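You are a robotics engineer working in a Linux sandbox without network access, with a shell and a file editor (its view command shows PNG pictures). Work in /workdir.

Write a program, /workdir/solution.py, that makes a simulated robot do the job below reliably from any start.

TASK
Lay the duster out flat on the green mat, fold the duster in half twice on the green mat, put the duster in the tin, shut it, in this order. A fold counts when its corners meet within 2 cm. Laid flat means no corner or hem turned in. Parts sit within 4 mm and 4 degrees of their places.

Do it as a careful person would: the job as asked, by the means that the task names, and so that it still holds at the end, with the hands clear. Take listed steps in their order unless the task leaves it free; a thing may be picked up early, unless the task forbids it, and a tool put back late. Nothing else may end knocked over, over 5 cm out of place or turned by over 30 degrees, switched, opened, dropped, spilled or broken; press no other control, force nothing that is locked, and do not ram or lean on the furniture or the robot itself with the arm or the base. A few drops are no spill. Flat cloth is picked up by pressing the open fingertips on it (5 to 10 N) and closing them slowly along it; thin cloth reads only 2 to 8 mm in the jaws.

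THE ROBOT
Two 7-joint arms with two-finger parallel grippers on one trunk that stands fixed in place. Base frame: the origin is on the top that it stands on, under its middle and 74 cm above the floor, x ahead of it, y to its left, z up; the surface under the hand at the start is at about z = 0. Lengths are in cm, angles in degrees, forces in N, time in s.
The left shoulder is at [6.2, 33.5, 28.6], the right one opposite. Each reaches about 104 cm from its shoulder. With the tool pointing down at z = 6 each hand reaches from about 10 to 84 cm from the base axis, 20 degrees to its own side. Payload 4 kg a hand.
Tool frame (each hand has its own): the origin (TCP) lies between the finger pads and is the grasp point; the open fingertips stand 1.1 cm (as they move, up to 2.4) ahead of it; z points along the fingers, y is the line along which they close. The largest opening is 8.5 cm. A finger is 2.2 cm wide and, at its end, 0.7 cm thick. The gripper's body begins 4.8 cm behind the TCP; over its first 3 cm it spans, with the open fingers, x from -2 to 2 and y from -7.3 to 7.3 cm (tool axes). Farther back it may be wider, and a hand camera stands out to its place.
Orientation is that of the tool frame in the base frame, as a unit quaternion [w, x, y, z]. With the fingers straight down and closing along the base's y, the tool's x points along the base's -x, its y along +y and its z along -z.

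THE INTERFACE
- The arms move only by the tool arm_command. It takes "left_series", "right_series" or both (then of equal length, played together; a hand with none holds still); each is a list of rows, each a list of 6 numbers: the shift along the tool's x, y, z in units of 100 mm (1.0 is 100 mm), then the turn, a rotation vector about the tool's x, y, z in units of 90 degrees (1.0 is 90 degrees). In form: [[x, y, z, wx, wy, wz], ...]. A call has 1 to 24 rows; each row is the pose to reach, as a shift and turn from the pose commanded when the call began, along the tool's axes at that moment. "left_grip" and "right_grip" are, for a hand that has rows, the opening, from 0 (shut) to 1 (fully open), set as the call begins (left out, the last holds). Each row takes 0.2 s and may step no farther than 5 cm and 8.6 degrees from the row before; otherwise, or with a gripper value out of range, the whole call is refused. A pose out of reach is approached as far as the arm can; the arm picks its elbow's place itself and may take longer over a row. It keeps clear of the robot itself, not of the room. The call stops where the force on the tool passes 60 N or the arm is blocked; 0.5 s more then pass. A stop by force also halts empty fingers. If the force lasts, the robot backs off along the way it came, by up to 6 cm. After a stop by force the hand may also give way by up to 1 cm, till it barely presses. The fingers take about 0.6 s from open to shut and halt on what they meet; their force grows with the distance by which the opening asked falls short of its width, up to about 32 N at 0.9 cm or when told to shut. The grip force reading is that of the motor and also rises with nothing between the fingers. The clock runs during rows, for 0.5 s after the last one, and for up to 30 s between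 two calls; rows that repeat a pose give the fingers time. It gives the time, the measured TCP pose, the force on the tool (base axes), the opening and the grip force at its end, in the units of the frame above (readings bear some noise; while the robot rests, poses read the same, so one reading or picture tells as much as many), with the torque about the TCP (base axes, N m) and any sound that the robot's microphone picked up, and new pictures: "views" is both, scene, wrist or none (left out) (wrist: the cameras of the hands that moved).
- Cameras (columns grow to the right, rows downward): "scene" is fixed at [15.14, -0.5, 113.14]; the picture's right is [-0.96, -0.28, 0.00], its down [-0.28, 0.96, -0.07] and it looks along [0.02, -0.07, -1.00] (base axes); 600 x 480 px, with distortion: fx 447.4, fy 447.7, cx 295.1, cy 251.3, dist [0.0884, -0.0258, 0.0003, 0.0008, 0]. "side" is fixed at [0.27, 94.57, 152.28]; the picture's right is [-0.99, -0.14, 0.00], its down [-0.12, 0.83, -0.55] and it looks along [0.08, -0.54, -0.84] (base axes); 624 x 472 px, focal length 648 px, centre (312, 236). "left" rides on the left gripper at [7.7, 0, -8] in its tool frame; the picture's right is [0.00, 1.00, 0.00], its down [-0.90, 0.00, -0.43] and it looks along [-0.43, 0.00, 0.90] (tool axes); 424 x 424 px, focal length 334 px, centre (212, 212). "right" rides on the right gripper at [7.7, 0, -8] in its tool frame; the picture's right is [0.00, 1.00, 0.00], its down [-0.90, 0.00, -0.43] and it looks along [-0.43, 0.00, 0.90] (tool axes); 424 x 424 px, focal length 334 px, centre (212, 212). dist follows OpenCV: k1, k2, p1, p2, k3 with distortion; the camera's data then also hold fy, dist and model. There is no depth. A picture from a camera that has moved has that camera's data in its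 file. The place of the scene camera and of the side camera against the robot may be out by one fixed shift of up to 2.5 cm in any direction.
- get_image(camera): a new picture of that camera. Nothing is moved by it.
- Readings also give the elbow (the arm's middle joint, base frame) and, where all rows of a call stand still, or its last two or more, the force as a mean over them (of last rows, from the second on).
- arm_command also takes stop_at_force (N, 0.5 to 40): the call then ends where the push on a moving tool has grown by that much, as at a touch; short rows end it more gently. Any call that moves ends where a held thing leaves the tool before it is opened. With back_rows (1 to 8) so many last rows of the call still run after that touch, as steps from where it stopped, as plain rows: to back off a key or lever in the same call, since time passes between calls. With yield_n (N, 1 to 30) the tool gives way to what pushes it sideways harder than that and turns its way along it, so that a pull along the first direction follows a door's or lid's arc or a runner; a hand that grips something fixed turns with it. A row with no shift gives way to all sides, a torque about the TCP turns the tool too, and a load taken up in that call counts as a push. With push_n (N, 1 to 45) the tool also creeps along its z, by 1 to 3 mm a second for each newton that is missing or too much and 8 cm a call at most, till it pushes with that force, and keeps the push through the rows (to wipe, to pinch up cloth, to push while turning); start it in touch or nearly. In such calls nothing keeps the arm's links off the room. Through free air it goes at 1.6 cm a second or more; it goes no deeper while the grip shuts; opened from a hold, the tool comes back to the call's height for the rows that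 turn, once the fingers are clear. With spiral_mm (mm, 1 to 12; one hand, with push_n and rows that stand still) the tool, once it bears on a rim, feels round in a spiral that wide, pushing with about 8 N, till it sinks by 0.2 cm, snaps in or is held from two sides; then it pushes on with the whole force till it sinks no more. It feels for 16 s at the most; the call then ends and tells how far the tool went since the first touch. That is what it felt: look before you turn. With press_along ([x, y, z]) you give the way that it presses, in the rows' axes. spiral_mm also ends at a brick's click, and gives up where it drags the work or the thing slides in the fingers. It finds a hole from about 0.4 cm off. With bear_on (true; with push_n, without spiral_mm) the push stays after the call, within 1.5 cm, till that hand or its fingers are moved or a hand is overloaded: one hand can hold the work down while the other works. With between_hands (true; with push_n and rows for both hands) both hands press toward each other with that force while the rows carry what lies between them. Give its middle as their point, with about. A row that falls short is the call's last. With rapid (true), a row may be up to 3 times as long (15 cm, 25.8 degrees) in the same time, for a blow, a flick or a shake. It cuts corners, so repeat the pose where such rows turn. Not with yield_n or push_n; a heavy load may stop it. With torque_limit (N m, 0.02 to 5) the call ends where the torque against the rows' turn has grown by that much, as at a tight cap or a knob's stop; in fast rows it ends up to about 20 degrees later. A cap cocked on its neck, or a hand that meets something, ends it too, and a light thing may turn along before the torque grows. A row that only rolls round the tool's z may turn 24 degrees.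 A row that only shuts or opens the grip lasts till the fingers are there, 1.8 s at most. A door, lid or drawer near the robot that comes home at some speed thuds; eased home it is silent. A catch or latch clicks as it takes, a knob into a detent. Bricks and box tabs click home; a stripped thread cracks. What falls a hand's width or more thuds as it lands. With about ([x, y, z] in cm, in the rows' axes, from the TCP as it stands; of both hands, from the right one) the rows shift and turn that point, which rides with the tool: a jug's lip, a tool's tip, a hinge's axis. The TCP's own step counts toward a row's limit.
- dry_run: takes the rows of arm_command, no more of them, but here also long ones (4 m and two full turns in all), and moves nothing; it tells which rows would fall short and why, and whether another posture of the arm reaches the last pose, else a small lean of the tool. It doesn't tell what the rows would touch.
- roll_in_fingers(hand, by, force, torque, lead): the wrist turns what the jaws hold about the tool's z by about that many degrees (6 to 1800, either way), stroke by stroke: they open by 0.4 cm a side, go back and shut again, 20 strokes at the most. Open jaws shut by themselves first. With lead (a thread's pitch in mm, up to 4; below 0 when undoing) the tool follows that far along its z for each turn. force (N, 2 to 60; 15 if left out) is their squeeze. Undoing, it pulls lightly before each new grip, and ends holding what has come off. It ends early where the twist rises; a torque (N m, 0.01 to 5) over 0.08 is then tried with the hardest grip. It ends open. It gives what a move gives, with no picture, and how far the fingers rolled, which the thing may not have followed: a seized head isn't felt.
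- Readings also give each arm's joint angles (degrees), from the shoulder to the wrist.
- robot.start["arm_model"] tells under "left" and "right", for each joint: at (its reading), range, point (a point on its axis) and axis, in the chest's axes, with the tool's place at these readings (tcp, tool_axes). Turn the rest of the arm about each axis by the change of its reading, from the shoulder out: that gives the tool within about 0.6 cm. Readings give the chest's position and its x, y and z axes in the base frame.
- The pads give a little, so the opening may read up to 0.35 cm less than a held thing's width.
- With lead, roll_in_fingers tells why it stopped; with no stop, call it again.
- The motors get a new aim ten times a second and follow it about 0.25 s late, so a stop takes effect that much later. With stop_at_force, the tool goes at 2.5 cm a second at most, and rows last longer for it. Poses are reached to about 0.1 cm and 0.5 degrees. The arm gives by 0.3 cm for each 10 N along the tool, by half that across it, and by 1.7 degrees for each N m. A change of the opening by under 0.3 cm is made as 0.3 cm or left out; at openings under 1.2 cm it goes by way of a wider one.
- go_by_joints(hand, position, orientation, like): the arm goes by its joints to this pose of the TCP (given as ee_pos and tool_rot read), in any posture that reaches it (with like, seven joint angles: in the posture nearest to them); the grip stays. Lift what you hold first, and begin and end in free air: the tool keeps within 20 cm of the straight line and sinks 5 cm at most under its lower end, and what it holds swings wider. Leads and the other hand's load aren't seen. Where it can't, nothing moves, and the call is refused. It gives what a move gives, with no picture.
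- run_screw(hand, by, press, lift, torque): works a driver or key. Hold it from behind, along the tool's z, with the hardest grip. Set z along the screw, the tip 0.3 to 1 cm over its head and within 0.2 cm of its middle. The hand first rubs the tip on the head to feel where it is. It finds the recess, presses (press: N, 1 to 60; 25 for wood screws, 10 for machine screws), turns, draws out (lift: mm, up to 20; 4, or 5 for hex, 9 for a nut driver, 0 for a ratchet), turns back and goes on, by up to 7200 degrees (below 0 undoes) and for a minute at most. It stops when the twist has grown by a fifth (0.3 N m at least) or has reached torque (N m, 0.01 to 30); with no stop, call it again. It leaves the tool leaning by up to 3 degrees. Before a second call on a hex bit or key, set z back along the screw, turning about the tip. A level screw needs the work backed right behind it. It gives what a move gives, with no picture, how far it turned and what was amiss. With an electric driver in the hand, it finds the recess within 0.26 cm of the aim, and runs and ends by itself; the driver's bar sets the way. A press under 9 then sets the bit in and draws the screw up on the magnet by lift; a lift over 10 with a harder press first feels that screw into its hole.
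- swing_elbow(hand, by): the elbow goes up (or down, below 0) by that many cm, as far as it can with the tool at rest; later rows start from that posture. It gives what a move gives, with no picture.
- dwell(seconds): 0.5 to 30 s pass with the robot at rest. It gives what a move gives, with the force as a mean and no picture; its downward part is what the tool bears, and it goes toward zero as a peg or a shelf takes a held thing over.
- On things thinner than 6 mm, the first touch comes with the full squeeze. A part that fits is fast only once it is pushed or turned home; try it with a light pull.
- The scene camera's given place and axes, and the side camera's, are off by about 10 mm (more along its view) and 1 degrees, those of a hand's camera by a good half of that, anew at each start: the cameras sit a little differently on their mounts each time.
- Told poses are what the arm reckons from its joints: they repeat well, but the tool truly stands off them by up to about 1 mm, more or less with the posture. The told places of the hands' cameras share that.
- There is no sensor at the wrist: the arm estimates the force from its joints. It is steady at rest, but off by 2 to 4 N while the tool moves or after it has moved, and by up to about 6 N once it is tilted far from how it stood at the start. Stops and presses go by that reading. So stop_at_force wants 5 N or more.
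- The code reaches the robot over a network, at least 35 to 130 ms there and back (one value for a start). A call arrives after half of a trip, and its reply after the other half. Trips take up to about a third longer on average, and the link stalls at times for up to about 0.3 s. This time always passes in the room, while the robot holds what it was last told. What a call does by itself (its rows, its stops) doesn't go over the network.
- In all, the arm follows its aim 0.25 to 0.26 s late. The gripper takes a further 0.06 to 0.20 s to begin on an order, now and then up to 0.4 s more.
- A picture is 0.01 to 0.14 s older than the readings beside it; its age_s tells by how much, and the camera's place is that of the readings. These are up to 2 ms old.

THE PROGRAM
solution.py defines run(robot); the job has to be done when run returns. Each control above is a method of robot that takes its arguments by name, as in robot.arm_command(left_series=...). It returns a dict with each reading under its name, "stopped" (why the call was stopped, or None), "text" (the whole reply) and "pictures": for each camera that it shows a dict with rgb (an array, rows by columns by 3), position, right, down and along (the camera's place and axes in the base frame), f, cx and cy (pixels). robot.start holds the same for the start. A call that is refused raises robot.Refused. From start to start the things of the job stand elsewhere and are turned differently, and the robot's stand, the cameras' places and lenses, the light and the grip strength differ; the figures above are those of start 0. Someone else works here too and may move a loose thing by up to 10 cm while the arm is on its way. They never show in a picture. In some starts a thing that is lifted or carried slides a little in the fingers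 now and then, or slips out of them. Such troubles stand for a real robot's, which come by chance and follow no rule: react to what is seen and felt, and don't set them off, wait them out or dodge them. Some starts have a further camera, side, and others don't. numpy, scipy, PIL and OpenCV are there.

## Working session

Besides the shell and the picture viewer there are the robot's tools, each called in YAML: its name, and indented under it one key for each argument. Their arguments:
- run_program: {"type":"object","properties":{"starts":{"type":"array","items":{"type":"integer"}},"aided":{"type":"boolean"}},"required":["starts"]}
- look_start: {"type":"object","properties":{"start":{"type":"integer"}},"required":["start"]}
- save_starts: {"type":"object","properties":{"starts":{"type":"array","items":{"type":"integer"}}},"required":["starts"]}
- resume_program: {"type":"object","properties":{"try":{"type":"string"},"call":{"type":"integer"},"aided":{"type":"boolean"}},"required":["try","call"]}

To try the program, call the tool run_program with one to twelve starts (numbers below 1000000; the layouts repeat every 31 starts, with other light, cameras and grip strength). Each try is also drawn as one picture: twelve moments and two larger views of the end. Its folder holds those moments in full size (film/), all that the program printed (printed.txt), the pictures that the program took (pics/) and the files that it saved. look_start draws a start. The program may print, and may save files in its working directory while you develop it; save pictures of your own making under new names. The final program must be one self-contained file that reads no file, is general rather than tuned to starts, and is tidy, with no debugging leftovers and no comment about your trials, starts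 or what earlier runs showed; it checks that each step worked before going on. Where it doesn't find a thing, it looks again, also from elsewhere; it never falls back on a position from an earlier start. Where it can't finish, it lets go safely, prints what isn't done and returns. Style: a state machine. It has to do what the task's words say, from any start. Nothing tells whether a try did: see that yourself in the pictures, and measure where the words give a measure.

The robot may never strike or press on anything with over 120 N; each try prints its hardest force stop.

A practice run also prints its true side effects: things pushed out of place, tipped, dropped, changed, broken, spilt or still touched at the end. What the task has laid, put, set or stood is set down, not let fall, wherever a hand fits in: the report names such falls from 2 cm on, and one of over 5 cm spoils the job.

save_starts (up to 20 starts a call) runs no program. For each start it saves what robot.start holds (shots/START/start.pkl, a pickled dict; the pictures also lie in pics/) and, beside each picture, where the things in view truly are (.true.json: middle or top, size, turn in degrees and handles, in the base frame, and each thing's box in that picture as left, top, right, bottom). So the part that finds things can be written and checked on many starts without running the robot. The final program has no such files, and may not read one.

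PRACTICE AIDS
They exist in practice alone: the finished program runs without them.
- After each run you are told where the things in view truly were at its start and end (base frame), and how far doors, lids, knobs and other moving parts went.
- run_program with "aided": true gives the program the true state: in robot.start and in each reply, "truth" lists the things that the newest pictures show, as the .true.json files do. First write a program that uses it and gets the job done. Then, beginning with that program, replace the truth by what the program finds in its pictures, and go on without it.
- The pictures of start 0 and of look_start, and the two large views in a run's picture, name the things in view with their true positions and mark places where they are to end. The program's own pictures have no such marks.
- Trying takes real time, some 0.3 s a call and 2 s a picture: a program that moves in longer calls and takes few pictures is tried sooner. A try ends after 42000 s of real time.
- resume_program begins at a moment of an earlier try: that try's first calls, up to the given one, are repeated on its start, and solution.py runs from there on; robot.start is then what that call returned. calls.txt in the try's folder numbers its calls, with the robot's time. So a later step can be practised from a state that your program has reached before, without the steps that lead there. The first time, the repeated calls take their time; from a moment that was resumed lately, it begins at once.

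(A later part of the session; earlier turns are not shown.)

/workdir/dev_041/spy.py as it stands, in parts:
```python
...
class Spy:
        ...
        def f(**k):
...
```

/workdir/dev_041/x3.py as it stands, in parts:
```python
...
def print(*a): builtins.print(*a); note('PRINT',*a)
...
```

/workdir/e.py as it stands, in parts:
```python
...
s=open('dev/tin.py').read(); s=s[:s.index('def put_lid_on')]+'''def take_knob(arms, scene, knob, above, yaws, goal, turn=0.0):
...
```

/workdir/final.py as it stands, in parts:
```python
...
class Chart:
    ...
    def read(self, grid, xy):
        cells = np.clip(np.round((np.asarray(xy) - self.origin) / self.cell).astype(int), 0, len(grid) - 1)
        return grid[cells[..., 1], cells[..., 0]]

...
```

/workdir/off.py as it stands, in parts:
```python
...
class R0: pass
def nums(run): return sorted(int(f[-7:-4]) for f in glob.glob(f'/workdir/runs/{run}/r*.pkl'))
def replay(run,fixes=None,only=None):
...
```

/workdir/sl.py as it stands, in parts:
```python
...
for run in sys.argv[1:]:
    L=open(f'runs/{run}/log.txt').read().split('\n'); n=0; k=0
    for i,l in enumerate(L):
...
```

View /workdir/start0/pics/000_side.png

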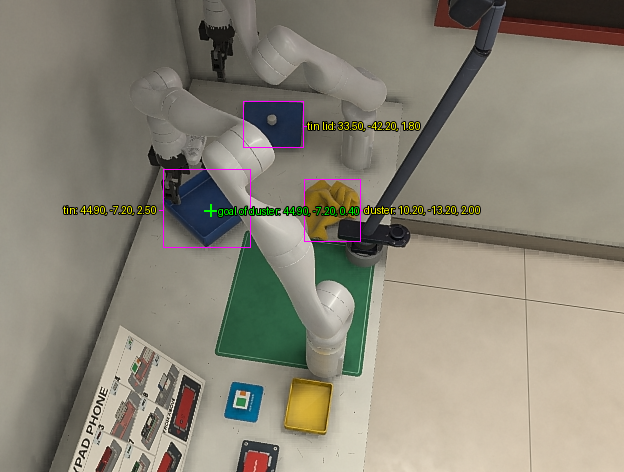

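run_program:
  starts: [125,126,128,129,135,139,140,141,143,144,145,146]
  aided: true

```text
start 125: the program ran to its end; ended at 606 s after 314 calls; force stops 0; side effects: none; picture: runs/043_start125/film.png
truly, at the start (base frame, cm): duster middle [5.0, -14.7, 1.8], its own corners [[0.4, -10.9, 0.1], [0.7, -24.5, 0.1], [6.0, -25.1, 3.4], [10.7, -6.0, 0.1]], 35% lying open; green mat top [15.0, 17.0, 0.2], turned -90.0 degrees; tin top [43.7, -6.2, 0.5], turned 14.0 degrees; tin middle [43.8, -6.2, 2.6], turned 14.0 degrees; tin lid middle [40.9, -32.4, 1.8], turned -85.0 degrees
truly, at the end (base frame, cm): duster middle [15.7, 17.2, 0.4], its own corners [[-1.7, 24.1, 1.1], [9.0, -1.0, 1.3], [33.8, 10.6, 0.6], [21.8, 34.4, 1.4]], 97% lying open; green mat top [15.0, 17.0, 0.2], turned -90.0 degrees; tin top [53.9, -6.3, 0.4], turned 0.0 degrees; tin middle [53.9, -6.3, 2.5], turned 0.0 degrees; tin lid middle [40.9, -32.4, 1.8], turned -85.0 degrees; red battery cover middle [17.5, 64.0, 2.4], turned -90.0 degrees; inner frame middle [17.5, 64.0, 2.4], turned -90.0 degrees; keypad phone leaflet middle [43.4, 64.0, 13.3], turned -90.0 degrees; new screen middle [24.0, 46.5, 1.3], turned -90.0 degrees; screen rest middle [23.5, 46.5, 0.6], turned -90.0 degrees; yellow scrap tray middle [8.0, 45.5, 1.3], turned -90.0 degrees
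ENOUGH

start 126: the program ran to its end; ended at 533 s after 252 calls; force stops 0; side effects: none; picture: runs/043_start126/film.png
truly, at the start (base frame, cm): duster middle [5.7, -14.9, 1.7], its own corners [[2.1, -11.6, 0.1], [3.3, -24.8, 0.1], [6.3, -25.8, 1.2], [14.4, -6.0, 0.1]], 36% lying open; green mat top [15.0, 17.0, 0.2], turned -90.0 degrees; tin top [42.1, -11.9, 0.4], turned -159.0 degrees; tin middle [42.1, -11.9, 2.5], turned -159.0 degrees; tin lid middle [27.0, -42.7, 1.8], turned 136.0 degrees
truly, at the end (base frame, cm): duster middle [23.3, 13.7, 0.9], its own corners [[15.4, 19.8, 0.3], [16.7, 19.6, 0.7], [19.2, 21.0, 1.7], [19.0, 20.9, 1.6]], 27% lying open; green mat top [15.0, 17.0, 0.2], turned -90.0 degrees; tin top [46.2, -19.9, 0.4], turned -158.0 degrees; tin middle [46.2, -19.9, 2.5], turned -158.0 degrees; tin lid middle [27.0, -42.7, 1.8], turned 136.0 degrees; red battery cover middle [17.5, 64.0, 2.4], turned -90.0 degrees; inner frame middle [17.5, 64.0, 2.4], turned -90.0 degrees; keypad phone leaflet middle [43.4, 64.0, 13.3], turned -90.0 degrees; new screen middle [24.0, 46.5, 1.3], turned -90.0 degrees; screen rest middle [23.5, 46.5, 0.6], turned -90.0 degrees; yellow scrap tray middle [8.0, 45.5, 1.3], turned -90.0 degrees
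ENOUGH

start 128: the program ran to its end; ended at 600 s after 290 calls; force stops 0; side effects: none; picture: runs/043_start128/film.png
truly, at the start (base frame, cm): duster middle [9.5, -15.5, 1.7], its own corners [[5.4, -13.0, 0.1], [11.1, -24.6, 0.6], [14.1, -25.8, 0.5], [13.3, -2.4, 0.1]], 39% lying open; green mat top [15.0, 17.0, 0.2], turned -90.0 degrees; tin top [41.3, -15.0, 0.4], turned -140.0 degrees; tin middle [41.3, -15.0, 2.5], turned -140.0 degrees; tin lid middle [27.8, -41.8, 1.8], turned -78.0 degrees
truly, at the end (base frame, cm): duster middle [23.8, 12.8, 1.9], its own corners [[17.2, 17.5, 1.6], [18.7, 20.6, 0.3], [29.8, 20.3, 0.5], [26.5, 10.5, 0.3]], 25% lying open; green mat top [15.0, 17.0, 0.2], turned -90.0 degrees; tin top [47.5, -21.0, 0.4], turned -139.0 degrees; tin middle [47.5, -21.0, 2.5], turned -139.0 degrees; tin lid middle [27.8, -41.8, 1.8], turned -78.0 degrees; red battery cover middle [17.5, 64.0, 2.4], turned -90.0 degrees; inner frame middle [17.5, 64.0, 2.4], turned -90.0 degrees; keypad phone leaflet middle [43.4, 64.0, 13.3], turned -90.0 degrees; new screen middle [24.0, 46.5, 1.3], turned -90.0 degrees; screen rest middle [23.5, 46.5, 0.6], turned -90.0 degrees; yellow scrap tray middle [8.0, 45.5, 1.3], turned -90.0 degrees
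spread: the duster slipped out of the fingers
ENOUGH

start 129: the program ran to its end; ended at 524 s after 251 calls; force stops 0; side effects: none; picture: runs/043_start129/film.png
truly, at the start (base frame, cm): duster middle [7.7, -16.3, 1.8], its own corners [[2.5, -15.2, 0.1], [7.8, -26.5, 0.1], [8.5, -26.4, 0.5], [12.1, -3.9, 0.1]], 30% lying open; green mat top [15.0, 17.0, 0.2], turned -90.0 degrees; tin top [45.0, -8.5, 0.4], turned -13.0 degrees; tin middle [45.0, -8.5, 2.5], turned -13.0 degrees; tin lid middle [37.2, -36.5, 1.8], turned -63.0 degrees
truly, at the end (base frame, cm): duster middle [24.1, 16.4, 1.7], its own corners [[16.9, 22.3, 0.3], [20.1, 16.1, 0.3], [20.2, 12.1, 0.3], [17.5, 21.4, 0.3]], 23% lying open; green mat top [15.0, 17.0, 0.2], turned -90.0 degrees; tin top [53.1, -8.4, 0.4], turned 0.0 degrees; tin middle [53.1, -8.4, 2.5], turned 0.0 degrees; tin lid middle [37.2, -36.5, 1.8], turned -63.0 degrees; red battery cover middle [17.5, 64.0, 2.4], turned -90.0 degrees; inner frame middle [17.5, 64.0, 2.4], turned -90.0 degrees; keypad phone leaflet middle [43.4, 64.0, 13.3], turned -90.0 degrees; new screen middle [24.0, 46.5, 1.3], turned -90.0 degrees; screen rest middle [23.5, 46.5, 0.6], turned -90.0 degrees; yellow scrap tray middle [8.0, 45.5, 1.3], turned -90.0 degrees
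ENOUGH

start 135: the program ran to its end; ended at 611 s after 315 calls; force stops 0; side effects: none; picture: runs/043_start135/film.png
truly, at the start (base frame, cm): duster middle [7.4, -16.6, 1.5], its own corners [[6.2, -13.6, 0.1], [5.0, -26.4, 2.2], [8.5, -26.6, 0.1], [14.1, -4.7, 0.1]], 35% lying open; green mat top [15.0, 17.0, 0.2], turned -90.0 degrees; tin top [41.4, -9.1, 0.4], turned -145.0 degrees; tin middle [41.4, -9.1, 2.5], turned -145.0 degrees; tin lid middle [32.9, -38.6, 1.8], turned -163.0 degrees
truly, at the end (base frame, cm): duster middle [24.5, 22.9, 0.7], its own corners [[18.5, 31.2, 0.4], [18.2, 27.9, 0.5], [18.2, 28.3, 0.3], [18.2, 30.2, 0.5]], 28% lying open; green mat top [15.0, 17.0, 0.2], turned -90.0 degrees; tin top [53.7, -9.0, 0.4], turned 180.0 degrees; tin middle [53.7, -9.0, 2.5], turned 180.0 degrees; tin lid middle [34.2, -45.3, 1.8], turned 175.0 degrees; keypad phone leaflet middle [43.4, 64.0, 13.3], turned -90.0 degrees; new screen middle [24.0, 46.5, 1.3], turned -90.0 degrees; screen rest middle [23.5, 46.5, 0.6], turned -90.0 degrees; yellow scrap tray middle [8.0, 45.5, 1.3], turned -90.0 degrees
spread: the hands were stopped on their way
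ENOUGH

start 139: the program ran to its end; ended at 583 s after 280 calls; force stops 0; side effects: none; picture: runs/043_start139/film.png
truly, at the start (base frame, cm): duster middle [8.5, -16.4, 1.4], its own corners [[6.7, -13.1, 0.1], [5.7, -26.5, 0.1], [8.9, -26.9, 0.1], [12.5, -7.2, 0.1]], 32% lying open; green mat top [15.0, 17.0, 0.2], turned -90.0 degrees; tin top [40.8, -14.2, 0.4], turned -88.0 degrees; tin middle [40.8, -14.2, 2.5], turned -88.0 degrees; tin lid middle [41.6, -40.0, 1.8], turned 34.0 degrees
truly, at the end (base frame, cm): duster middle [22.6, 14.9, 1.0], its own corners [[15.5, 19.6, 0.3], [16.2, 21.9, 0.3], [16.2, 19.4, 0.4], [17.2, 17.9, 0.3]], 26% lying open; green mat top [15.0, 17.0, 0.2], turned -90.0 degrees; tin top [53.0, -14.2, 0.4], turned -90.0 degrees; tin middle [53.0, -14.2, 2.5], turned -90.0 degrees; tin lid middle [41.6, -40.0, 1.8], turned 34.0 degrees; red battery cover middle [17.5, 64.0, 2.4], turned -90.0 degrees; inner frame middle [17.5, 64.0, 2.4], turned -90.0 degrees; keypad phone leaflet middle [43.4, 64.0, 13.3], turned -90.0 degrees; new screen middle [24.0, 46.5, 1.3], turned -90.0 degrees; screen rest middle [23.5, 46.5, 0.6], turned -90.0 degrees; yellow scrap tray middle [8.0, 45.5, 1.3], turned -90.0 degrees
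ENOUGH

start 140: the program ran to its end; ended at 511 s after 261 calls; force stops 0; side effects: none; picture: runs/043_start140/film.png
truly, at the start (base frame, cm): duster middle [6.5, -16.4, 1.9], its own corners [[2.0, -12.1, 0.1], [3.5, -24.8, 0.2], [3.7, -22.7, 0.3], [14.1, -4.4, 0.2]], 27% lying open; green mat top [15.0, 17.0, 0.2], turned -90.0 degrees; tin top [37.9, -13.7, 0.4], turned 18.0 degrees; tin middle [37.9, -13.7, 2.5], turned 18.0 degrees; tin lid middle [34.2, -42.9, 1.8], turned 23.0 degrees
truly, at the end (base frame, cm): duster middle [24.3, 17.1, 1.6], its own corners [[15.0, 18.4, 0.6], [26.0, 21.2, 0.3], [30.2, 17.3, 0.3], [21.0, 19.4, 0.3]], 30% lying open; green mat top [15.0, 17.0, 0.2], turned -90.0 degrees; tin top [48.2, -19.7, 0.4], turned 18.0 degrees; tin middle [48.2, -19.7, 2.5], turned 18.0 degrees; tin lid middle [34.2, -42.9, 1.8], turned 23.0 degrees; red battery cover middle [17.5, 64.0, 2.4], turned -90.0 degrees; inner frame middle [17.5, 64.0, 2.4], turned -90.0 degrees; keypad phone leaflet middle [43.4, 64.0, 13.3], turned -90.0 degrees; new screen middle [24.0, 46.5, 1.3], turned -90.0 degrees; screen rest middle [23.5, 46.5, 0.6], turned -90.0 degrees; yellow scrap tray middle [8.0, 45.5, 1.3], turned -90.0 degrees
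ENOUGH

start 141: the program ran to its end; ended at 527 s after 263 calls; force stops 0; side effects: none; picture: runs/043_start141/film.png
truly, at the start (base frame, cm): duster middle [5.8, -16.9, 1.6], its own corners [[4.5, -13.2, 0.1], [4.4, -25.8, 0.2], [6.6, -27.1, 0.1], [14.0, -6.1, 0.1]], 34% lying open; green mat top [15.0, 17.0, 0.2], turned -90.0 degrees; tin top [36.8, -12.3, 0.4], turned -82.0 degrees; tin middle [36.8, -12.3, 2.5], turned -82.0 degrees; tin lid middle [41.7, -38.4, 1.8], turned 111.0 degrees
truly, at the end (base frame, cm): duster middle [22.8, 13.7, 0.7], its own corners [[16.3, 22.0, 0.3], [17.2, 23.4, 0.8], [16.3, 17.7, 0.5], [17.0, 17.9, 0.3]], 30% lying open; green mat top [15.0, 17.0, 0.2], turned -90.0 degrees; tin top [52.7, -12.5, 0.4], turned -91.0 degrees; tin middle [52.7, -12.5, 2.5], turned -91.0 degrees; tin lid middle [41.7, -38.4, 1.8], turned 111.0 degrees; keypad phone leaflet middle [43.4, 64.0, 13.3], turned -90.0 degrees; new screen middle [24.0, 46.5, 1.3], turned -90.0 degrees; screen rest middle [23.5, 46.5, 0.6], turned -90.0 degrees; yellow scrap tray middle [8.0, 45.5, 1.3], turned -90.0 degrees
ENOUGH

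start 143: the program ran to its end; ended at 646 s after 302 calls; force stops 0; side effects: none; picture: runs/043_start143/film.png
truly, at the start (base frame, cm): duster middle [11.2, -17.8, 1.9], its own corners [[6.4, -14.6, 0.1], [10.1, -27.7, 0.6], [17.0, -27.5, 0.2], [15.0, -5.8, 0.2]], 35% lying open; green mat top [15.0, 17.0, 0.2], turned -90.0 degrees; tin top [32.1, -17.3, 0.4], turned -89.0 degrees; tin middle [32.1, -17.3, 2.5], turned -89.0 degrees; tin lid middle [29.7, -44.0, 1.8], turned 13.0 degrees
truly, at the end (base frame, cm): duster middle [23.7, 14.9, 1.6], its own corners [[16.2, 19.9, 0.3], [19.5, 19.1, 0.7], [23.9, 24.1, 0.5], [27.2, 25.5, 0.5]], 26% lying open; green mat top [15.0, 17.0, 0.2], turned -90.0 degrees; tin top [40.0, -21.4, 0.4], turned -89.0 degrees; tin middle [40.0, -21.4, 2.5], turned -89.0 degrees; tin lid middle [29.7, -44.0, 1.8], turned 13.0 degrees; keypad phone leaflet middle [43.4, 64.0, 13.3], turned -90.0 degrees; new screen middle [24.0, 46.5, 1.3], turned -90.0 degrees; screen rest middle [23.5, 46.5, 0.6], turned -90.0 degrees; yellow scrap tray middle [8.0, 45.5, 1.3], turned -90.0 degrees
ENOUGH

start 144: the program ran to its end; ended at 528 s after 262 calls; force stops 0; side effects: none; picture: runs/043_start144/film.png
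truly, at the start (base frame, cm): duster middle [9.0, -16.4, 1.8], its own corners [[4.9, -11.6, 0.1], [5.7, -23.6, 0.2], [12.4, -27.9, 0.1], [15.7, -4.9, 0.2]], 35% lying open; green mat top [15.0, 17.0, 0.2], turned -90.0 degrees; tin top [48.9, 1.9, 0.4], turned 79.0 degrees; tin middle [48.9, 1.9, 2.5], turned 79.0 degrees; tin lid middle [39.7, -37.2, 1.8], turned -146.0 degrees
truly, at the end (base frame, cm): duster middle [22.9, 14.6, 0.9], its own corners [[15.9, 20.6, 0.8], [16.2, 21.6, 0.3], [16.0, 20.9, 0.3], [17.3, 17.9, 0.3]], 25% lying open; green mat top [15.0, 17.0, 0.2], turned -90.0 degrees; tin top [53.0, 2.0, 0.4], turned 90.0 degrees; tin middle [53.0, 2.0, 2.5], turned 90.0 degrees; tin lid middle [39.7, -37.2, 1.8], turned -146.0 degrees; red battery cover middle [17.5, 64.0, 2.4], turned -90.0 degrees; inner frame middle [17.5, 64.0, 2.4], turned -90.0 degrees; keypad phone leaflet middle [43.4, 64.0, 13.3], turned -90.0 degrees; new screen middle [24.0, 46.5, 1.3], turned -90.0 degrees; screen rest middle [23.5, 46.5, 0.6], turned -90.0 degrees; yellow scrap tray middle [8.0, 45.5, 1.3], turned -90.0 degrees
ENOUGH

start 145: the program ran to its end; ended at 511 s after 254 calls; force stops 0; side effects: none; picture: runs/043_start145/film.png
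truly, at the start (base frame, cm): duster middle [9.9, -14.8, 1.7], its own corners [[5.4, -10.1, 0.1], [6.1, -22.1, 1.2], [11.0, -24.4, 3.0], [14.9, -2.1, 0.1]], 35% lying open; green mat top [15.0, 17.0, 0.2], turned -90.0 degrees; tin top [45.0, -9.9, 0.4], turned 134.0 degrees; tin middle [45.0, -9.9, 2.5], turned 134.0 degrees; tin lid middle [42.0, -38.3, 1.8], turned 36.0 degrees
truly, at the end (base frame, cm): duster middle [23.0, 16.4, 1.8], its own corners [[16.3, 19.2, 2.8], [27.6, 25.2, 0.3], [21.6, 16.1, 0.6], [18.2, 20.0, 3.8]], 24% lying open; green mat top [15.0, 17.0, 0.2], turned -90.0 degrees; tin top [53.1, -9.9, 0.4], turned 90.0 degrees; tin middle [53.1, -9.9, 2.5], turned 90.0 degrees; tin lid middle [42.0, -38.3, 1.8], turned 36.0 degrees; red battery cover middle [17.5, 64.0, 2.4], turned -90.0 degrees; inner frame middle [17.5, 64.0, 2.4], turned -90.0 degrees; keypad phone leaflet middle [43.4, 64.0, 13.3], turned -90.0 degrees; new screen middle [24.0, 46.5, 1.3], turned -90.0 degrees; screen rest middle [23.5, 46.5, 0.6], turned -90.0 degrees; yellow scrap tray middle [8.0, 45.5, 1.3], turned -90.0 degrees
ENOUGH

start 146: the program ran to its end; ended at 595 s after 301 calls; force stops 0; side effects: none; picture: runs/043_start146/film.png
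truly, at the start (base frame, cm): duster middle [6.4, -16.7, 2.0], its own corners [[4.3, -12.2, 0.1], [3.0, -26.5, 0.1], [9.0, -27.5, 0.1], [12.1, -6.0, 0.1]], 35% lying open; green mat top [15.0, 17.0, 0.2], turned -90.0 degrees; tin top [36.5, -13.7, 0.4], turned 95.0 degrees; tin middle [36.5, -13.7, 2.5], turned 95.0 degrees; tin lid middle [34.8, -42.9, 1.8], turned 176.0 degrees
truly, at the end (base frame, cm): duster middle [29.9, 13.1, 0.5], its own corners [[17.5, -0.1, 0.4], [42.9, 1.8, 1.5], [41.5, 28.4, 0.1], [15.9, 22.3, 2.8]], 93% lying open; green mat top [15.0, 17.0, 0.2], turned -90.0 degrees; tin top [40.5, -21.5, 0.4], turned 95.0 degrees; tin middle [40.5, -21.5, 2.5], turned 95.0 degrees; tin lid middle [34.8, -42.9, 1.8], turned 176.0 degrees; new screen middle [24.0, 46.5, 1.3], turned -90.0 degrees; screen rest middle [23.5, 46.5, 0.6], turned -90.0 degrees; red battery cover middle [17.5, 64.0, 2.4], turned -90.0 degrees; inner frame middle [17.5, 64.0, 2.4], turned -90.0 degrees; keypad phone leaflet middle [43.4, 64.0, 13.3], turned -90.0 degrees; yellow scrap tray middle [8.0, 45.5, 1.3], turned -90.0 degrees
ENOUGH
```

```bash
cd /workdir; cat > t21.py <<'EOF'
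# multi-pinch trials
import sys,glob,re,ast,numpy as np
np.set_printoptions(precision=1,suppress=True,floatmode='fixed',sign=' ')
for d in sorted(glob.glob(f'runs/{sys.argv[1]}_start*'),key=lambda s:int(s.split('start')[-1])):
    st=None; order=None; pend=False; last=None; held=''; S=''; hang=False
    for l in open(d+'/log.txt'):
        if l.startswith('STATE'): st=l.split()[1]; pend=st=='fold_twice'
        if l.startswith('>> V aside'): S=l.split()[3]+'/'+l.split()[5]
        if l.startswith('>> P begin'): pend=True
        if l.startswith('>> P held'): held=l[10:].strip(); hang=True
        if l.startswith('    T'):
            T=np.array(ast.literal_eval(l[6:l.index(' top')])); top=l.split(' top ')[1].split()[0]
            if hang: held+=' hang'+str(T[order][:,2]); hang=False
            elif pend and st=='fold_twice':
                near=np.argsort(T[:,1])[:2]; far=np.argsort(T[:,1])[2:]
                order=o=[near[np.argmin(T[near,2])],near[np.argmax(T[near,2])],far[np.argmax(T[far,2])],far[np.argmin(T[far,2])]]
                print(d[14:],S,'f1',(T[o[1]]-T[o[0]])[:2],(T[o[2]]-T[o[3]])[:2]); pend=False
            elif pend and order:
                pend=False; P=T[order]; R=(P-P[3])[:3,:2]; D=np.linalg.norm(P[:,None]-P,axis=-1).max()
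                print('   ',f'{D:.1f}',*R,'top',top,'|',held,*(R-last if last is not None else ())); last=R
EOF
python3 t21.py 043;  for s in 125 126 128 129 135 139 140 141 143 144 145 146; do echo "$s: $(grep STATE runs/043_start$s/log.txt | awk '{print $2}' | uniq -c | awk '{printf "%s%s ", $2, ($1>1?"x"$1:"")}') $(grep -o 'real=[0-9]*' runs/043_start$s/log.txt | tail -1)"; done
```

```text
126 10.0/28 f1 [ 0.0  0.0] [ 1.8  1.6]
126 10.0/28 f1 [ 0.0  0.0] [ 0.0  0.0]
126 10.0/28 f1 [ 1.6  0.0] [ 1.3  0.4]
126 10.0/28 f1 [ 2.5 -2.0] [ 0.0  0.0]
126 10.0/28 f1 [ 1.5 -0.9] [ 0.0  0.0]
126 10.0/28 f1 [ 1.3 -0.2] [ 0.2  0.1]
128 9.0/0 f1 [ 0.1  0.0] [-0.2 -0.1]
128 9.0/0 f1 [-0.2 -0.2] [-0.7 -0.9]
128 9.0/0 f1 [ 0.0  0.0] [-0.5  0.1]
128 9.0/0 f1 [-6.6  1.2] [-3.5 -0.6]
128 9.0/0 f1 [ 0.0  0.0] [ 3.6  0.2]
128 9.0/0 f1 [-9.3  7.0] [11.1 -0.3]
129 9.0/28 f1 [ 0.2 -0.3] [ 0.0 -0.3]
129 9.0/28 f1 [ 0.0 -0.4] [-1.2 -0.5]
129 9.0/28 f1 [-0.3 -0.2] [-0.7 -1.0]
129 9.0/28 f1 [-1.0  0.4] [ 0.8  1.4]
129 9.0/28 f1 [-1.0 -0.5] [-0.7 -1.0]
129 9.0/28 f1 [ 0.0  0.0] [ 0.0  0.0]
135 10.0/28 f1 [ 0.0 -0.4] [ 0.1 -0.6]
135 10.0/28 f1 [ 0.0 -0.4] [-0.3 -1.0]
139 9.0/0 f1 [ 0.0  0.1] [ 0.2  0.2]
139 9.0/0 f1 [ 0.3  1.7] [-1.5 -2.2]
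139 9.0/0 f1 [ 0.0  0.0] [ 0.0  1.9]
139 9.0/0 f1 [ 1.9 -3.4] [-0.2 -2.3]
139 9.0/0 f1 [ 0.0  0.0] [ 0.0  0.0]
139 9.0/0 f1 [-1.0  1.5] [ 0.0  0.0]
140 9.0/28 f1 [ 0.1 -0.2] [ 0.1 -0.1]
140 9.0/28 f1 [ 0.1 -0.3] [-0.8 -1.0]
140 9.0/28 f1 [-2.1  3.4] [ 0.5  1.0]
140 9.0/28 f1 [13.2 -2.4] [-5.4 -3.1]
140 9.0/28 f1 [ 0.0  0.0] [-9.5 -1.6]
140 9.0/28 f1 [-15.2   1.1] [ 0.0  0.0]
141 10.0/28 f1 [ 0.4 -0.3] [ 0.0 -0.3]
141 10.0/28 f1 [ 0.0 -0.4] [-1.0 -0.5]
141 10.0/28 f1 [ 0.0  0.0] [ 0.9  1.1]
141 10.0/28 f1 [ 0.0  0.0] [ 0.9  1.3]
141 10.0/28 f1 [-0.8  0.0] [ 1.1  1.6]
141 10.0/28 f1 [-0.7 -0.2] [ 0.9  1.4]
143 9.0/0 f1 [ 2.9  0.1] [ 2.2 -0.4]
143 9.0/0 f1 [ 2.1 -0.9] [ 0.0  0.0]
143 9.0/0 f1 [ 2.5 -1.0] [ 0.0  0.0]
143 9.0/0 f1 [ 3.3 -0.8] [ 0.0  0.0]
144 9.0/28 f1 [ 0.2 -0.2] [ 0.0 -0.2]
144 9.0/28 f1 [-0.1 -0.3] [-0.5 -0.3]
144 9.0/28 f1 [ 0.3  1.2] [-0.1 -0.3]
144 9.0/28 f1 [-0.4  0.6] [-0.2 -0.1]
144 9.0/28 f1 [ 0.2  2.6] [ 0.0  0.0]
144 9.0/28 f1 [-1.4  2.7] [ 0.0  0.0]
145 10.0/28 f1 [ 0.2  0.0] [ 0.0 -0.1]
145 10.0/28 f1 [ 0.0  0.0] [ 0.2  0.3]
145 10.0/28 f1 [-2.6  3.9] [-3.6 -2.3]
145 10.0/28 f1 [ 8.8  0.0] [-8.0 -0.1]
145 10.0/28 f1 [-3.5 -8.5] [-1.9  0.0]
145 10.0/28 f1 [-5.3  3.1] [-9.4 -5.2]
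125: find_things make_roomx2 spreadx16  real=3990
126: find_things make_roomx2 spreadx4 fold_once fold_twice  real=3856
128: find_things make_roomx2 spreadx6 fold_once fold_twice  real=4082
129: find_things make_roomx2 spreadx4 fold_once fold_twice  real=4131
135: find_things make_roomx3 spreadx11 fold_once fold_twice  real=4071
139: find_things make_roomx2 spreadx6 fold_once fold_twice  real=4113
140: find_things make_roomx2 spreadx5 fold_once fold_twice  real=3509
141: find_things make_roomx2 spreadx4 fold_once fold_twice  real=3989
143: find_things make_roomx2 spreadx10 fold_once fold_twice  real=4170
144: find_things make_roomx2 spreadx4 fold_once fold_twice  real=4086
145: find_things make_roomx2 spreadx4 fold_once fold_twice  real=3613
146: find_things make_roomx2 spreadx13  real=3909
```

```bash
cd /workdir && sed -i "s/if l.startswith('>> P begin'): pend=True/if l.startswith('>> P begin'): pend=True; st='P'/" t21.py && python3 t21.py 043
```

```text
126 10.0/28 f1 [ 0.0  0.0] [ 1.8  1.6]
    2.4 [ 0.1  1.2] [ 0.1  1.2] [ 2.0  1.3] top 4.9 | 
    2.3 [-1.6  0.0] [-1.6  0.0] [ 0.6  0.6] top 3.2 | 3.4 0.36 hang[ 6.0  6.0  4.2  4.5] [-1.7 -1.2] [-1.7 -1.2] [-1.4 -0.7]
    3.3 [-2.5  2.0] [-2.5  2.0] [-1.0  2.1] top 4.4 | 2.2 0.47 hang[ 6.2  6.2  5.6  5.2] [-0.9  2.0] [-0.9  2.0] [-1.6  1.5]
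    1.8 [-1.5  0.9] [-1.5  0.9] [ 0.1  0.9] top 4.1 | 5.0 0.4 hang[ 6.9  6.9  6.4  7.3] [ 1.0 -1.1] [ 1.0 -1.1] [ 1.1 -1.2]
    4.2 [-3.6 -1.1] [-3.6 -1.1] [ 0.2  0.1] top 3.1 | 4.3 0.61 hang[ 7.9  7.9  4.6  5.4] [-2.1 -2.0] [-2.1 -2.0] [ 0.1 -0.8]
128 9.0/0 f1 [ 0.1  0.0] [-0.2 -0.1]
    3.1 [-0.5  2.0] [ 0.2  2.9] [-0.2 -0.2] top 2.1 | 
    4.5 [-1.5  4.1] [-1.0  4.0] [-1.0  0.5] top 2.9 | 4.3 1.08 hang[ 5.8  4.2  6.3  5.4] [-1.0  2.1] [-1.2  1.1] [-0.8  0.7]
    7.7 [-0.8  0.1] [ 2.7  0.7] [ 6.6 -1.2] top 6.6 | 3.4 1.0 hang[ 5.6  0.5  0.3  5.0] [ 0.7 -4.0] [ 3.7 -3.3] [ 7.6 -1.7]
    7.6 [-0.2  3.9] [ 3.4  4.1] [ 7.2  2.2] top 5.8 | 2.2 0.16 hang[ 6.4  0.7  0.3  6.0] [ 0.6  3.8] [ 0.7  3.4] [ 0.6  3.4]
    13.0 [ 1.5  3.1] [ 12.6   2.8] [ 9.3 -7.0] top 5.4 | 5.0 0.68 hang[ 10.0   6.5  12.0  12.2] [ 1.7 -0.8] [ 9.2 -1.3] [ 2.1 -9.2]
129 9.0/28 f1 [ 0.2 -0.3] [ 0.0 -0.3]
    3.4 [ 1.6  1.1] [ 2.8  1.6] [ 0.0 -0.4] top 3.4 | 
    3.2 [-0.7  2.0] [ 0.0  3.0] [-0.3 -0.2] top 3.7 | 5.0 0.56 hang[ 8.2  6.3  8.8  7.7] [-2.3  0.9] [-2.8  1.4] [-0.3  0.2]
    5.3 [-1.3  3.9] [-0.5  5.3] [-1.0  0.4] top 3.2 | 4.3 0.53 hang[ 8.9  7.1  9.7  9.0] [-0.6  1.9] [-0.5  2.3] [-0.7  0.6]
    4.9 [-1.0  3.3] [-0.3  4.3] [-1.0 -0.5] top 2.6 | 3.4 0.81 hang[ 7.9  6.2  9.7  8.5] [ 0.3 -0.6] [ 0.2 -1.0] [-0.0 -0.9]
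    10.7 [-0.6  0.9] [ 2.6 -5.3] [ 2.7 -9.3] top 4.9 | 2.2 0.95 hang[ 4.0  0.3  0.3  5.8] [ 0.4 -2.4] [ 2.9 -9.6] [ 3.7 -8.8]
135 10.0/28 f1 [ 0.0 -0.4] [ 0.1 -0.6]
    3.3 [ 0.0  1.9] [ 0.3  2.9] [ 0.0 -0.4] top 2.4 | 
139 9.0/0 f1 [ 0.0  0.1] [ 0.2  0.2]
    4.6 [-0.5 -1.9] [ 1.5  2.2] [-0.2 -0.2] top 3.4 | 
    3.7 [-1.6  1.1] [ 0.1  3.7] [ 0.1  1.8] top 3.1 | 3.4 0.79 hang[ 6.4  3.3  3.8  4.8] [-1.1  3.0] [-1.4  1.5] [ 0.3  2.0]
    6.0 [-1.9  3.4] [-0.6  6.0] [-0.8  3.7] top 2.8 | 4.3 0.32 hang[ 9.2  6.0  7.9  8.8] [-0.3  2.3] [-0.7  2.3] [-0.9  1.9]
    5.5 [-1.4  3.2] [-0.3  5.5] [-0.6  2.7] top 3.3 | 5.0 0.4 hang[ 8.7  6.0  7.5  9.6] [ 0.5 -0.2] [ 0.3 -0.5] [ 0.2 -1.0]
    4.1 [-1.7  1.7] [-1.0  4.0] [-1.0  1.5] top 2.6 | 2.2 0.32 hang[ 8.5  5.3  6.3  6.2] [-0.3 -1.5] [-0.7 -1.5] [-0.4 -1.2]
140 9.0/28 f1 [ 0.1 -0.2] [ 0.1 -0.1]
    2.8 [ 0.8  1.0] [ 1.6  2.0] [ 0.1 -0.3] top 2.5 | 
    8.5 [-2.1  3.4] [ 3.2  7.9] [ 2.7  6.9] top 5.6 | 4.3 0.92 hang[ 5.8  0.5  0.3  3.9] [-2.9  2.4] [ 1.6  5.9] [ 2.6  7.2]
    13.4 [-3.5 -2.1] [ 5.4  3.1] [ 9.7 -4.5] top 4.2 | 5.0 0.33 hang[ 6.4  0.9  0.3  3.1] [-1.4 -5.5] [ 2.2 -4.8] [  7.0 -11.4]
    13.3 [-3.8  0.6] [ 5.7  2.2] [ 8.9 -3.2] top 5.6 | 2.2 0.26 hang[ 6.5  0.3  0.3  1.8] [-0.3  2.7] [ 0.3 -0.9] [-0.8  1.3]
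    15.2 [-6.0 -1.0] [ 5.0  1.8] [ 9.2 -2.1] top 4.6 | 3.4 0.33 hang[ 8.3  0.3  0.3  4.2] [-2.2 -1.6] [-0.7 -0.4] [ 0.3  1.1]
141 10.0/28 f1 [ 0.4 -0.3] [ 0.0 -0.3]
    3.4 [ 2.0  0.8] [ 3.0  1.3] [ 0.0 -0.4] top 3.3 | 
    3.4 [-1.0  1.9] [-0.1  3.0] [-0.6 -0.3] top 3.5 | 5.0 0.59 hang[ 8.3  6.5  8.8  7.8] [-3.0  1.1] [-3.1  1.7] [-0.6  0.1]
    4.4 [-1.2  2.7] [-0.3  4.0] [-1.0 -0.3] top 2.5 | 2.2 0.67 hang[ 8.0  6.0  8.9  8.0] [-0.2  0.8] [-0.2  1.0] [-0.4  0.0]
    5.7 [-1.3  4.0] [-0.2  5.6] [-0.8  0.0] top 2.2 | 3.4 1.11 hang[ 6.3  4.4  7.7  7.2] [-0.1  1.3] [ 0.1  1.6] [ 0.2  0.3]
    5.8 [-0.7  4.1] [ 0.2  5.5] [-0.7 -0.2] top 2.1 | 4.3 0.67 hang[ 6.2  4.2  8.6  8.1] [ 0.6  0.1] [ 0.4 -0.1] [ 0.1 -0.2]
143 9.0/0 f1 [ 2.9  0.1] [ 2.2 -0.4]
    3.4 [-0.5  1.3] [ 2.9  1.3] [ 2.1 -0.9] top 2.2 | 
    9.0 [-2.5  1.0] [ 5.6  4.8] [ 2.9  2.7] top 4.9 | 2.2 1.01 hang[ 5.1  0.3  0.3  3.8] [-2.0 -0.3] [ 2.7  3.5] [ 0.8  3.6]
    12.3 [-3.3  0.8] [ 7.7  6.4] [ 4.4  5.0] top 5.9 | 5.0 0.31 hang[ 7.0  3.5  4.5  7.7] [-0.8 -0.2] [ 2.1  1.6] [ 1.5  2.3]
144 9.0/28 f1 [ 0.2 -0.2] [ 0.0 -0.2]
    2.1 [ 0.1  1.4] [ 0.6  1.7] [-0.1 -0.3] top 2.5 | 
    2.0 [ 0.4  1.6] [ 0.5  1.9] [ 0.3  1.2] top 2.2 | 3.4 0.52 hang[ 5.0  4.0  4.3  5.1] [ 0.3  0.2] [-0.1  0.2] [ 0.4  1.5]
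    1.1 [-0.5  0.8] [-0.3  0.9] [-0.4  0.6] top 1.9 | 2.2 0.64 hang[ 5.5  4.8  4.8  5.2] [-0.9 -0.8] [-0.8 -1.0] [-0.7 -0.6]
    3.5 [ 0.2  2.6] [-0.1  3.5] [-0.5  2.8] top 2.7 | 5.0 0.88 hang[ 5.4  3.9  4.2  5.2] [ 0.7  1.8] [ 0.2  2.6] [-0.1  2.2]
    3.9 [-1.4  2.7] [-1.1  3.7] [-1.3  3.0] top 2.4 | 4.3 0.32 hang[ 7.9  6.0  6.1  6.8] [-1.6  0.1] [-1.0  0.2] [-0.8  0.2]
145 10.0/28 f1 [ 0.2  0.0] [ 0.0 -0.1]
    2.5 [ 0.2  0.3] [ 2.5 -0.1] [ 0.0 -0.4] top 2.9 | 
    8.1 [-2.6  3.9] [ 3.5  7.3] [-0.1  5.0] top 5.8 | 4.3 0.92 hang[ 5.7  0.3  0.3  4.5] [-2.8  3.6] [ 1.0  7.4] [-0.1  5.4]
    9.0 [ 0.4  2.2] [ 8.4  2.3] [ 8.8  0.0] top 6.7 | 3.4 0.36 hang[ 5.6  0.3  0.3  5.2] [ 3.0 -1.7] [ 4.9 -5.0] [ 8.9 -5.0]
    12.6 [-1.9  0.0] [ 8.9 -1.6] [  5.4 -10.1] top 5.5 | 2.2 0.4 hang[ 5.2  0.3  1.4  4.1] [-2.3 -2.2] [ 0.5 -3.9] [ -3.4 -10.1]
    13.0 [-1.9 -0.8] [ 9.4  5.2] [ 3.4 -3.9] top 4.8 | 5.0 0.59 hang[ 7.8  1.3  1.3  6.1] [ 0.0 -0.8] [ 0.5  6.8] [-2.0  6.2]
```

```bash
cd /workdir && cat > fl.py <<'EOF'
# fl.py RUN... : mid-flip pictures (wrist + side/scene) and final packet
import sys,glob,re,os,subprocess
args=[]
for run in sys.argv[2:]:
    L=open(f'runs/{run}/log.txt').read(); have=sorted(int(f[-7:-4]) for f in glob.glob(f'runs/{run}/r*.pkl'))
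    i=L.index('>> P begin'); n=int(re.findall(r'^(\d+) arm_',L[:i],re.M)[-1]); f=[h for h in have if h<n-1][-4:]; nx=[h for h in have if h>n][0]
    args+=[run]+[f'{k}{sys.argv[1]}' for k in f]+[f'{f[1]}s',f'{nx}w']
subprocess.run(['python3','c.py','6','300']+args)
EOF
python3 fl.py r 043_start128 043_start129 043_start141 043_start144 043_start139
```

```text
(no output)
```

View /workdir/m.png

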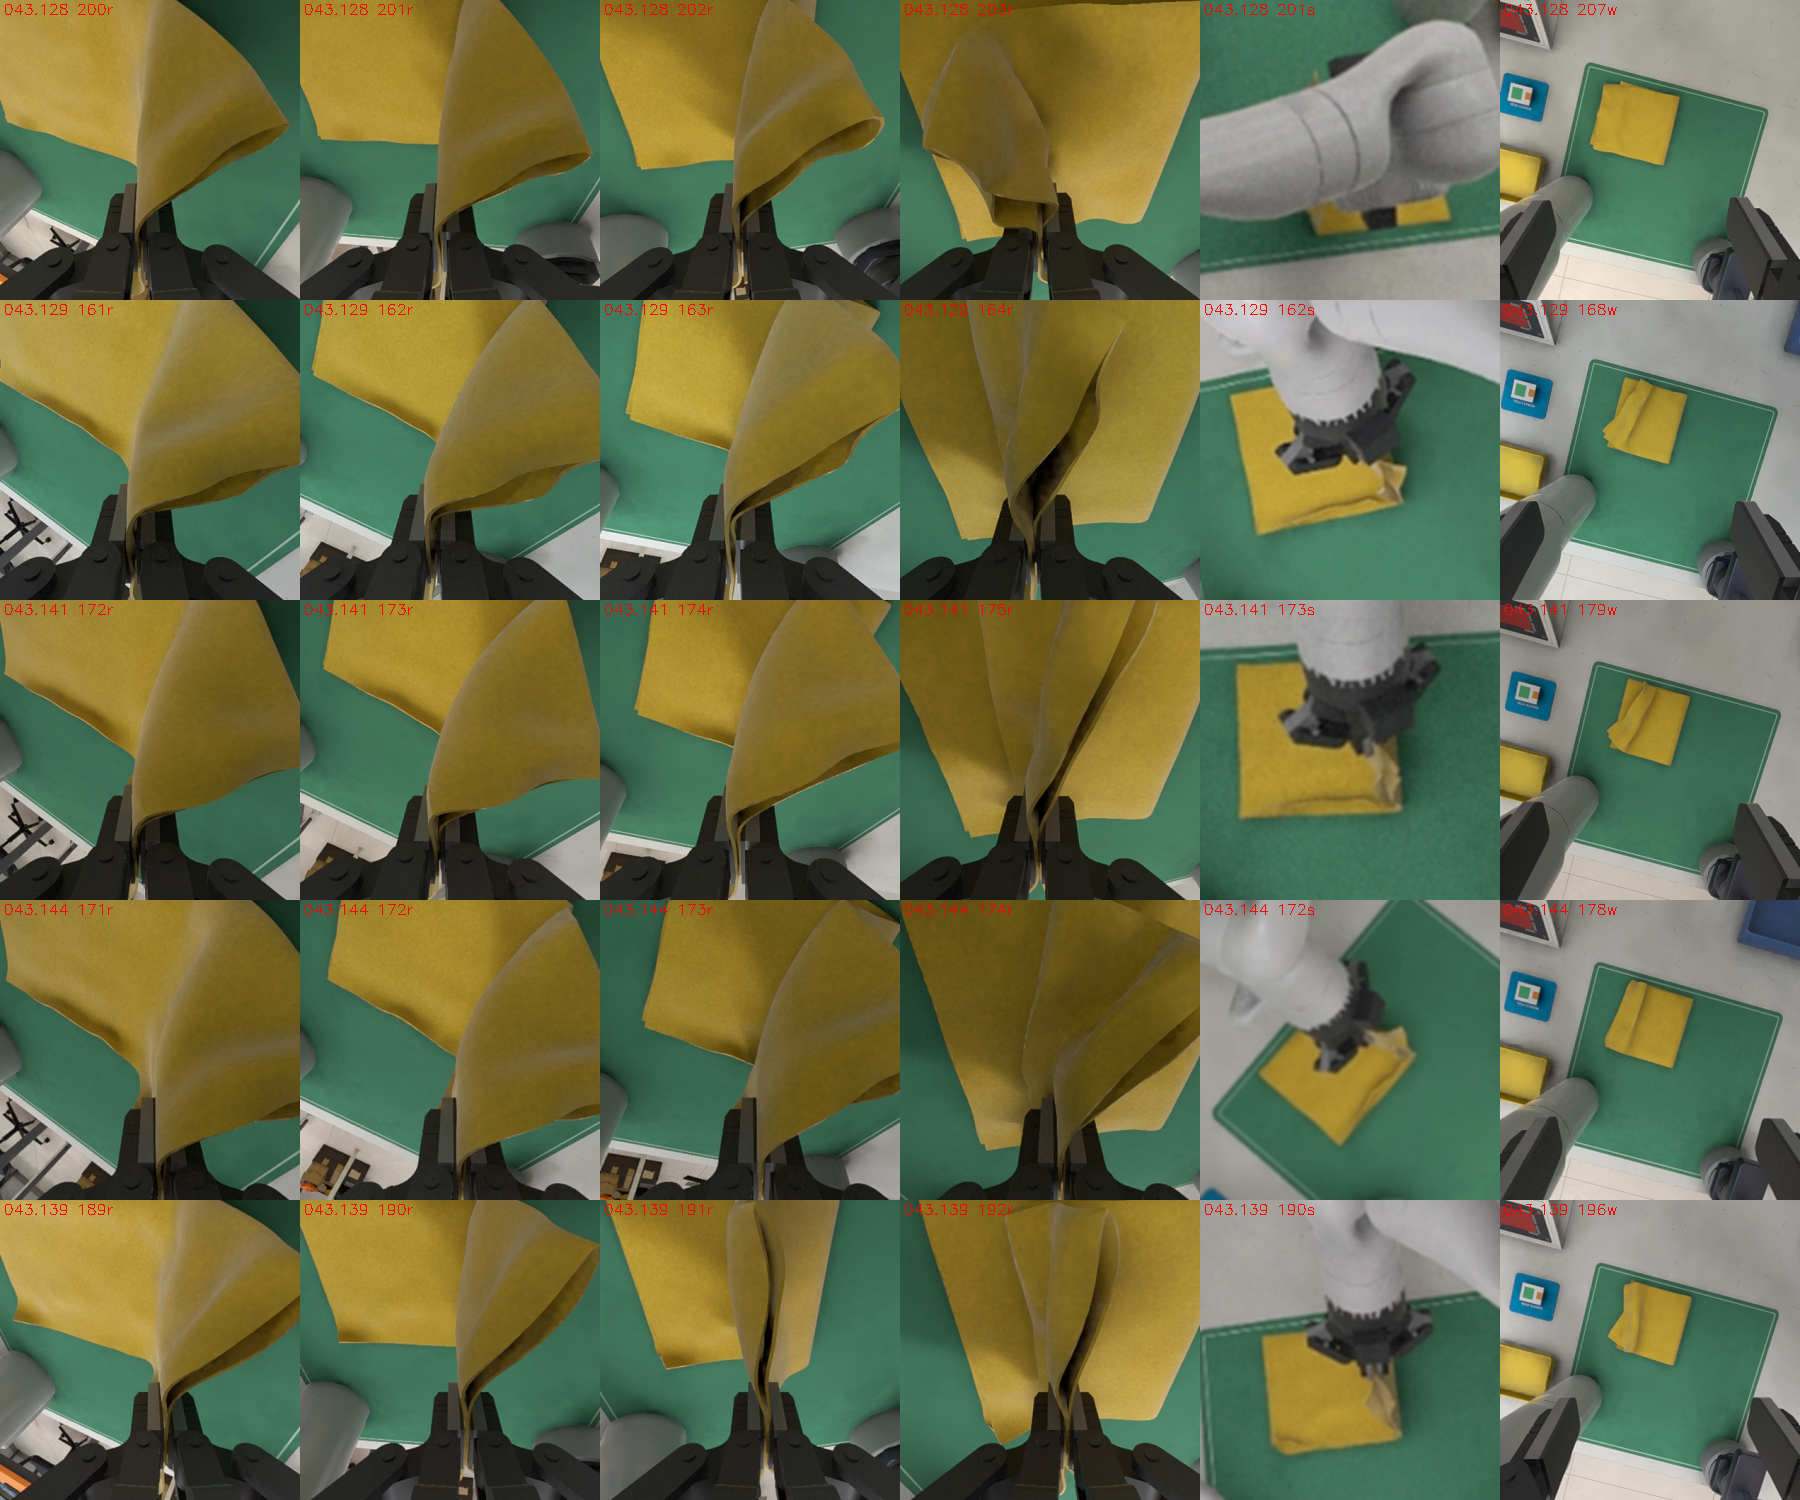

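```bash
cd /workdir && cat st.py | head -20; for s in 125 128 135 143 146 139; do echo "== $s"; grep -E '^(>> (drag|lay|smooth|place|let_go)|PRINT|== flaws|== pinch.*False|STATE fold_once)' runs/043_start$s/log.txt | sed -E 's/^== flaws.*-> /f/; s/^>> (drag|lay|smooth|place|let_go).*/\1/; s/^== pinch.*/MISS/; s/STATE //' | tr '\n' ' ' | cut -c1-700; echo; done
```

```text
# st.py SIZE COLS run[:from-to] ...: top-down picture at each find_duster, labelled with what followed
from off import *
import pickle,os
size,cols=int(sys.argv[1]),int(sys.argv[2]); cx,cy,reach=map(float,os.environ.get('A','20,14,27').split(',')); ims=[]
for run in sys.argv[3:]:
    lo,hi=0,9999
    if ':' in run: run,r=run.split(':'); lo,hi=map(int,r.split('-'))
    st=pickle.load(open(sorted(glob.glob(f'runs/{run}/state*.pk'))[-1],'rb')); items=[]; n=0; pics=[]; last=None
    for l in open(f'runs/{run}/log.txt'):
        m=re.match(r'(\d+) \w+ t=',l)
        if m:
            n=int(m[1])
            if "'wrist'" in l: pics.append(n)
        if l.startswith('STATE'): pics=[]
        if l.startswith('== find_duster'): last=[pics[-1],[],re.search(r'Outline\((a\S+)',l)[1]]; items.append(last)
        if last and re.match(r'>> (drag|lay|tug|\w+)|STATE (fold|check|stow|put)|PRINT',l) and l.split()[1] not in('take','trail','stretch','release','let_go','move_tin'): last[1].append(l.split()[1][:8] if l[0]!='P' else '!')
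    for n,acts,area in items:
        if not lo<=n<=hi: continue
        d=ld(run,n); r=R0(); r.start=d; a=Arms(r); c=[k for k in d['pictures'] if k in HANDS][0]; p=d['pictures'][c]
        s=Sight(p,st['gains'][c],st['fixes'][c],((),()),a.width(c)); s.rgb=p['rgb']; t={t['name']:t for t in d.get('truth',[])}.get('duster')
== 125
f[21.37 3.26] drag f[12.08 1.62] lay f[4.10 2.03] smooth f[5.85 2.68] lay f[6.60 3.39] lay f[4.49 1.80] smooth f[6.85 2.47] smooth f[5.05 1.70] smooth f[4.46 0.69] smooth f[6.22 1.64] smooth f[4.60 1.70] lay f[3.11 2.37] smooth f[3.56 2.12] smooth f[1.43 0.93] place f[4.18 0.89] smooth f[1.51 0.86] place PRINT ENOUGH 

== 128
f[21.56 3.92] drag PRINT spread: the duster slipped out of the fingers let_go f[9.93 3.11] lay f[0.92 0.57] place f[2.95 0.46] smooth f[0.97 0.62] place f[1.41 0.33] fold_once after call 139 t 308.9 PRINT ENOUGH 

== 135
f[22.86 3.73] drag f[17.19 3.51] lay MISS f[6.08 2.73] smooth f[5.14 3.03] lay PRINT spread: the hands were stopped on their way let_go f[3.57 0.76] smooth f[1.66 0.57] smooth f[3.50 1.97] smooth f[3.92 0.71] lay f[1.09 0.49] place f[2.44 0.42] smooth f[0.61 0.38] fold_once after call 249 t 479.1 PRINT ENOUGH 

== 143
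f[21.09 4.61] drag f[6.51 1.86] lay f[2.10 0.73] smooth f[7.33 1.26] lay f[0.32 0.28] place f[1.11 0.43] place f[0.42 0.31] smooth f[1.65 0.35] smooth f[1.52 0.49] smooth f[0.62 0.55] fold_once after call 196 t 432.2 PRINT ENOUGH 

== 146
f[21.79 4.64] drag f[13.64 3.21] lay f[16.72 1.81] lay f[4.64 1.52] smooth f[5.20 1.00] smooth f[6.17 2.92] lay MISS f[5.44 1.33] smooth f[3.17 2.72] smooth f[3.44 1.44] smooth f[3.84 2.59] lay f[4.29 2.41] smooth f[3.47 2.54] smooth f[3.36 1.87] smooth PRINT ENOUGH 

== 139
f[22.59 3.58] drag f[19.33 3.40] lay f[2.94 1.46] smooth f[1.63 1.34] place f[1.07 1.22] place f[1.30 1.01] fold_once after call 129 t 285.1 PRINT ENOUGH 
```

```bash
cd /workdir && A=20,12,26 python3 st.py 200 9 043_start125:40-400 043_start146:40-400 043_start143:40-230 043_start135:40-250
```

```text
(no output)
```

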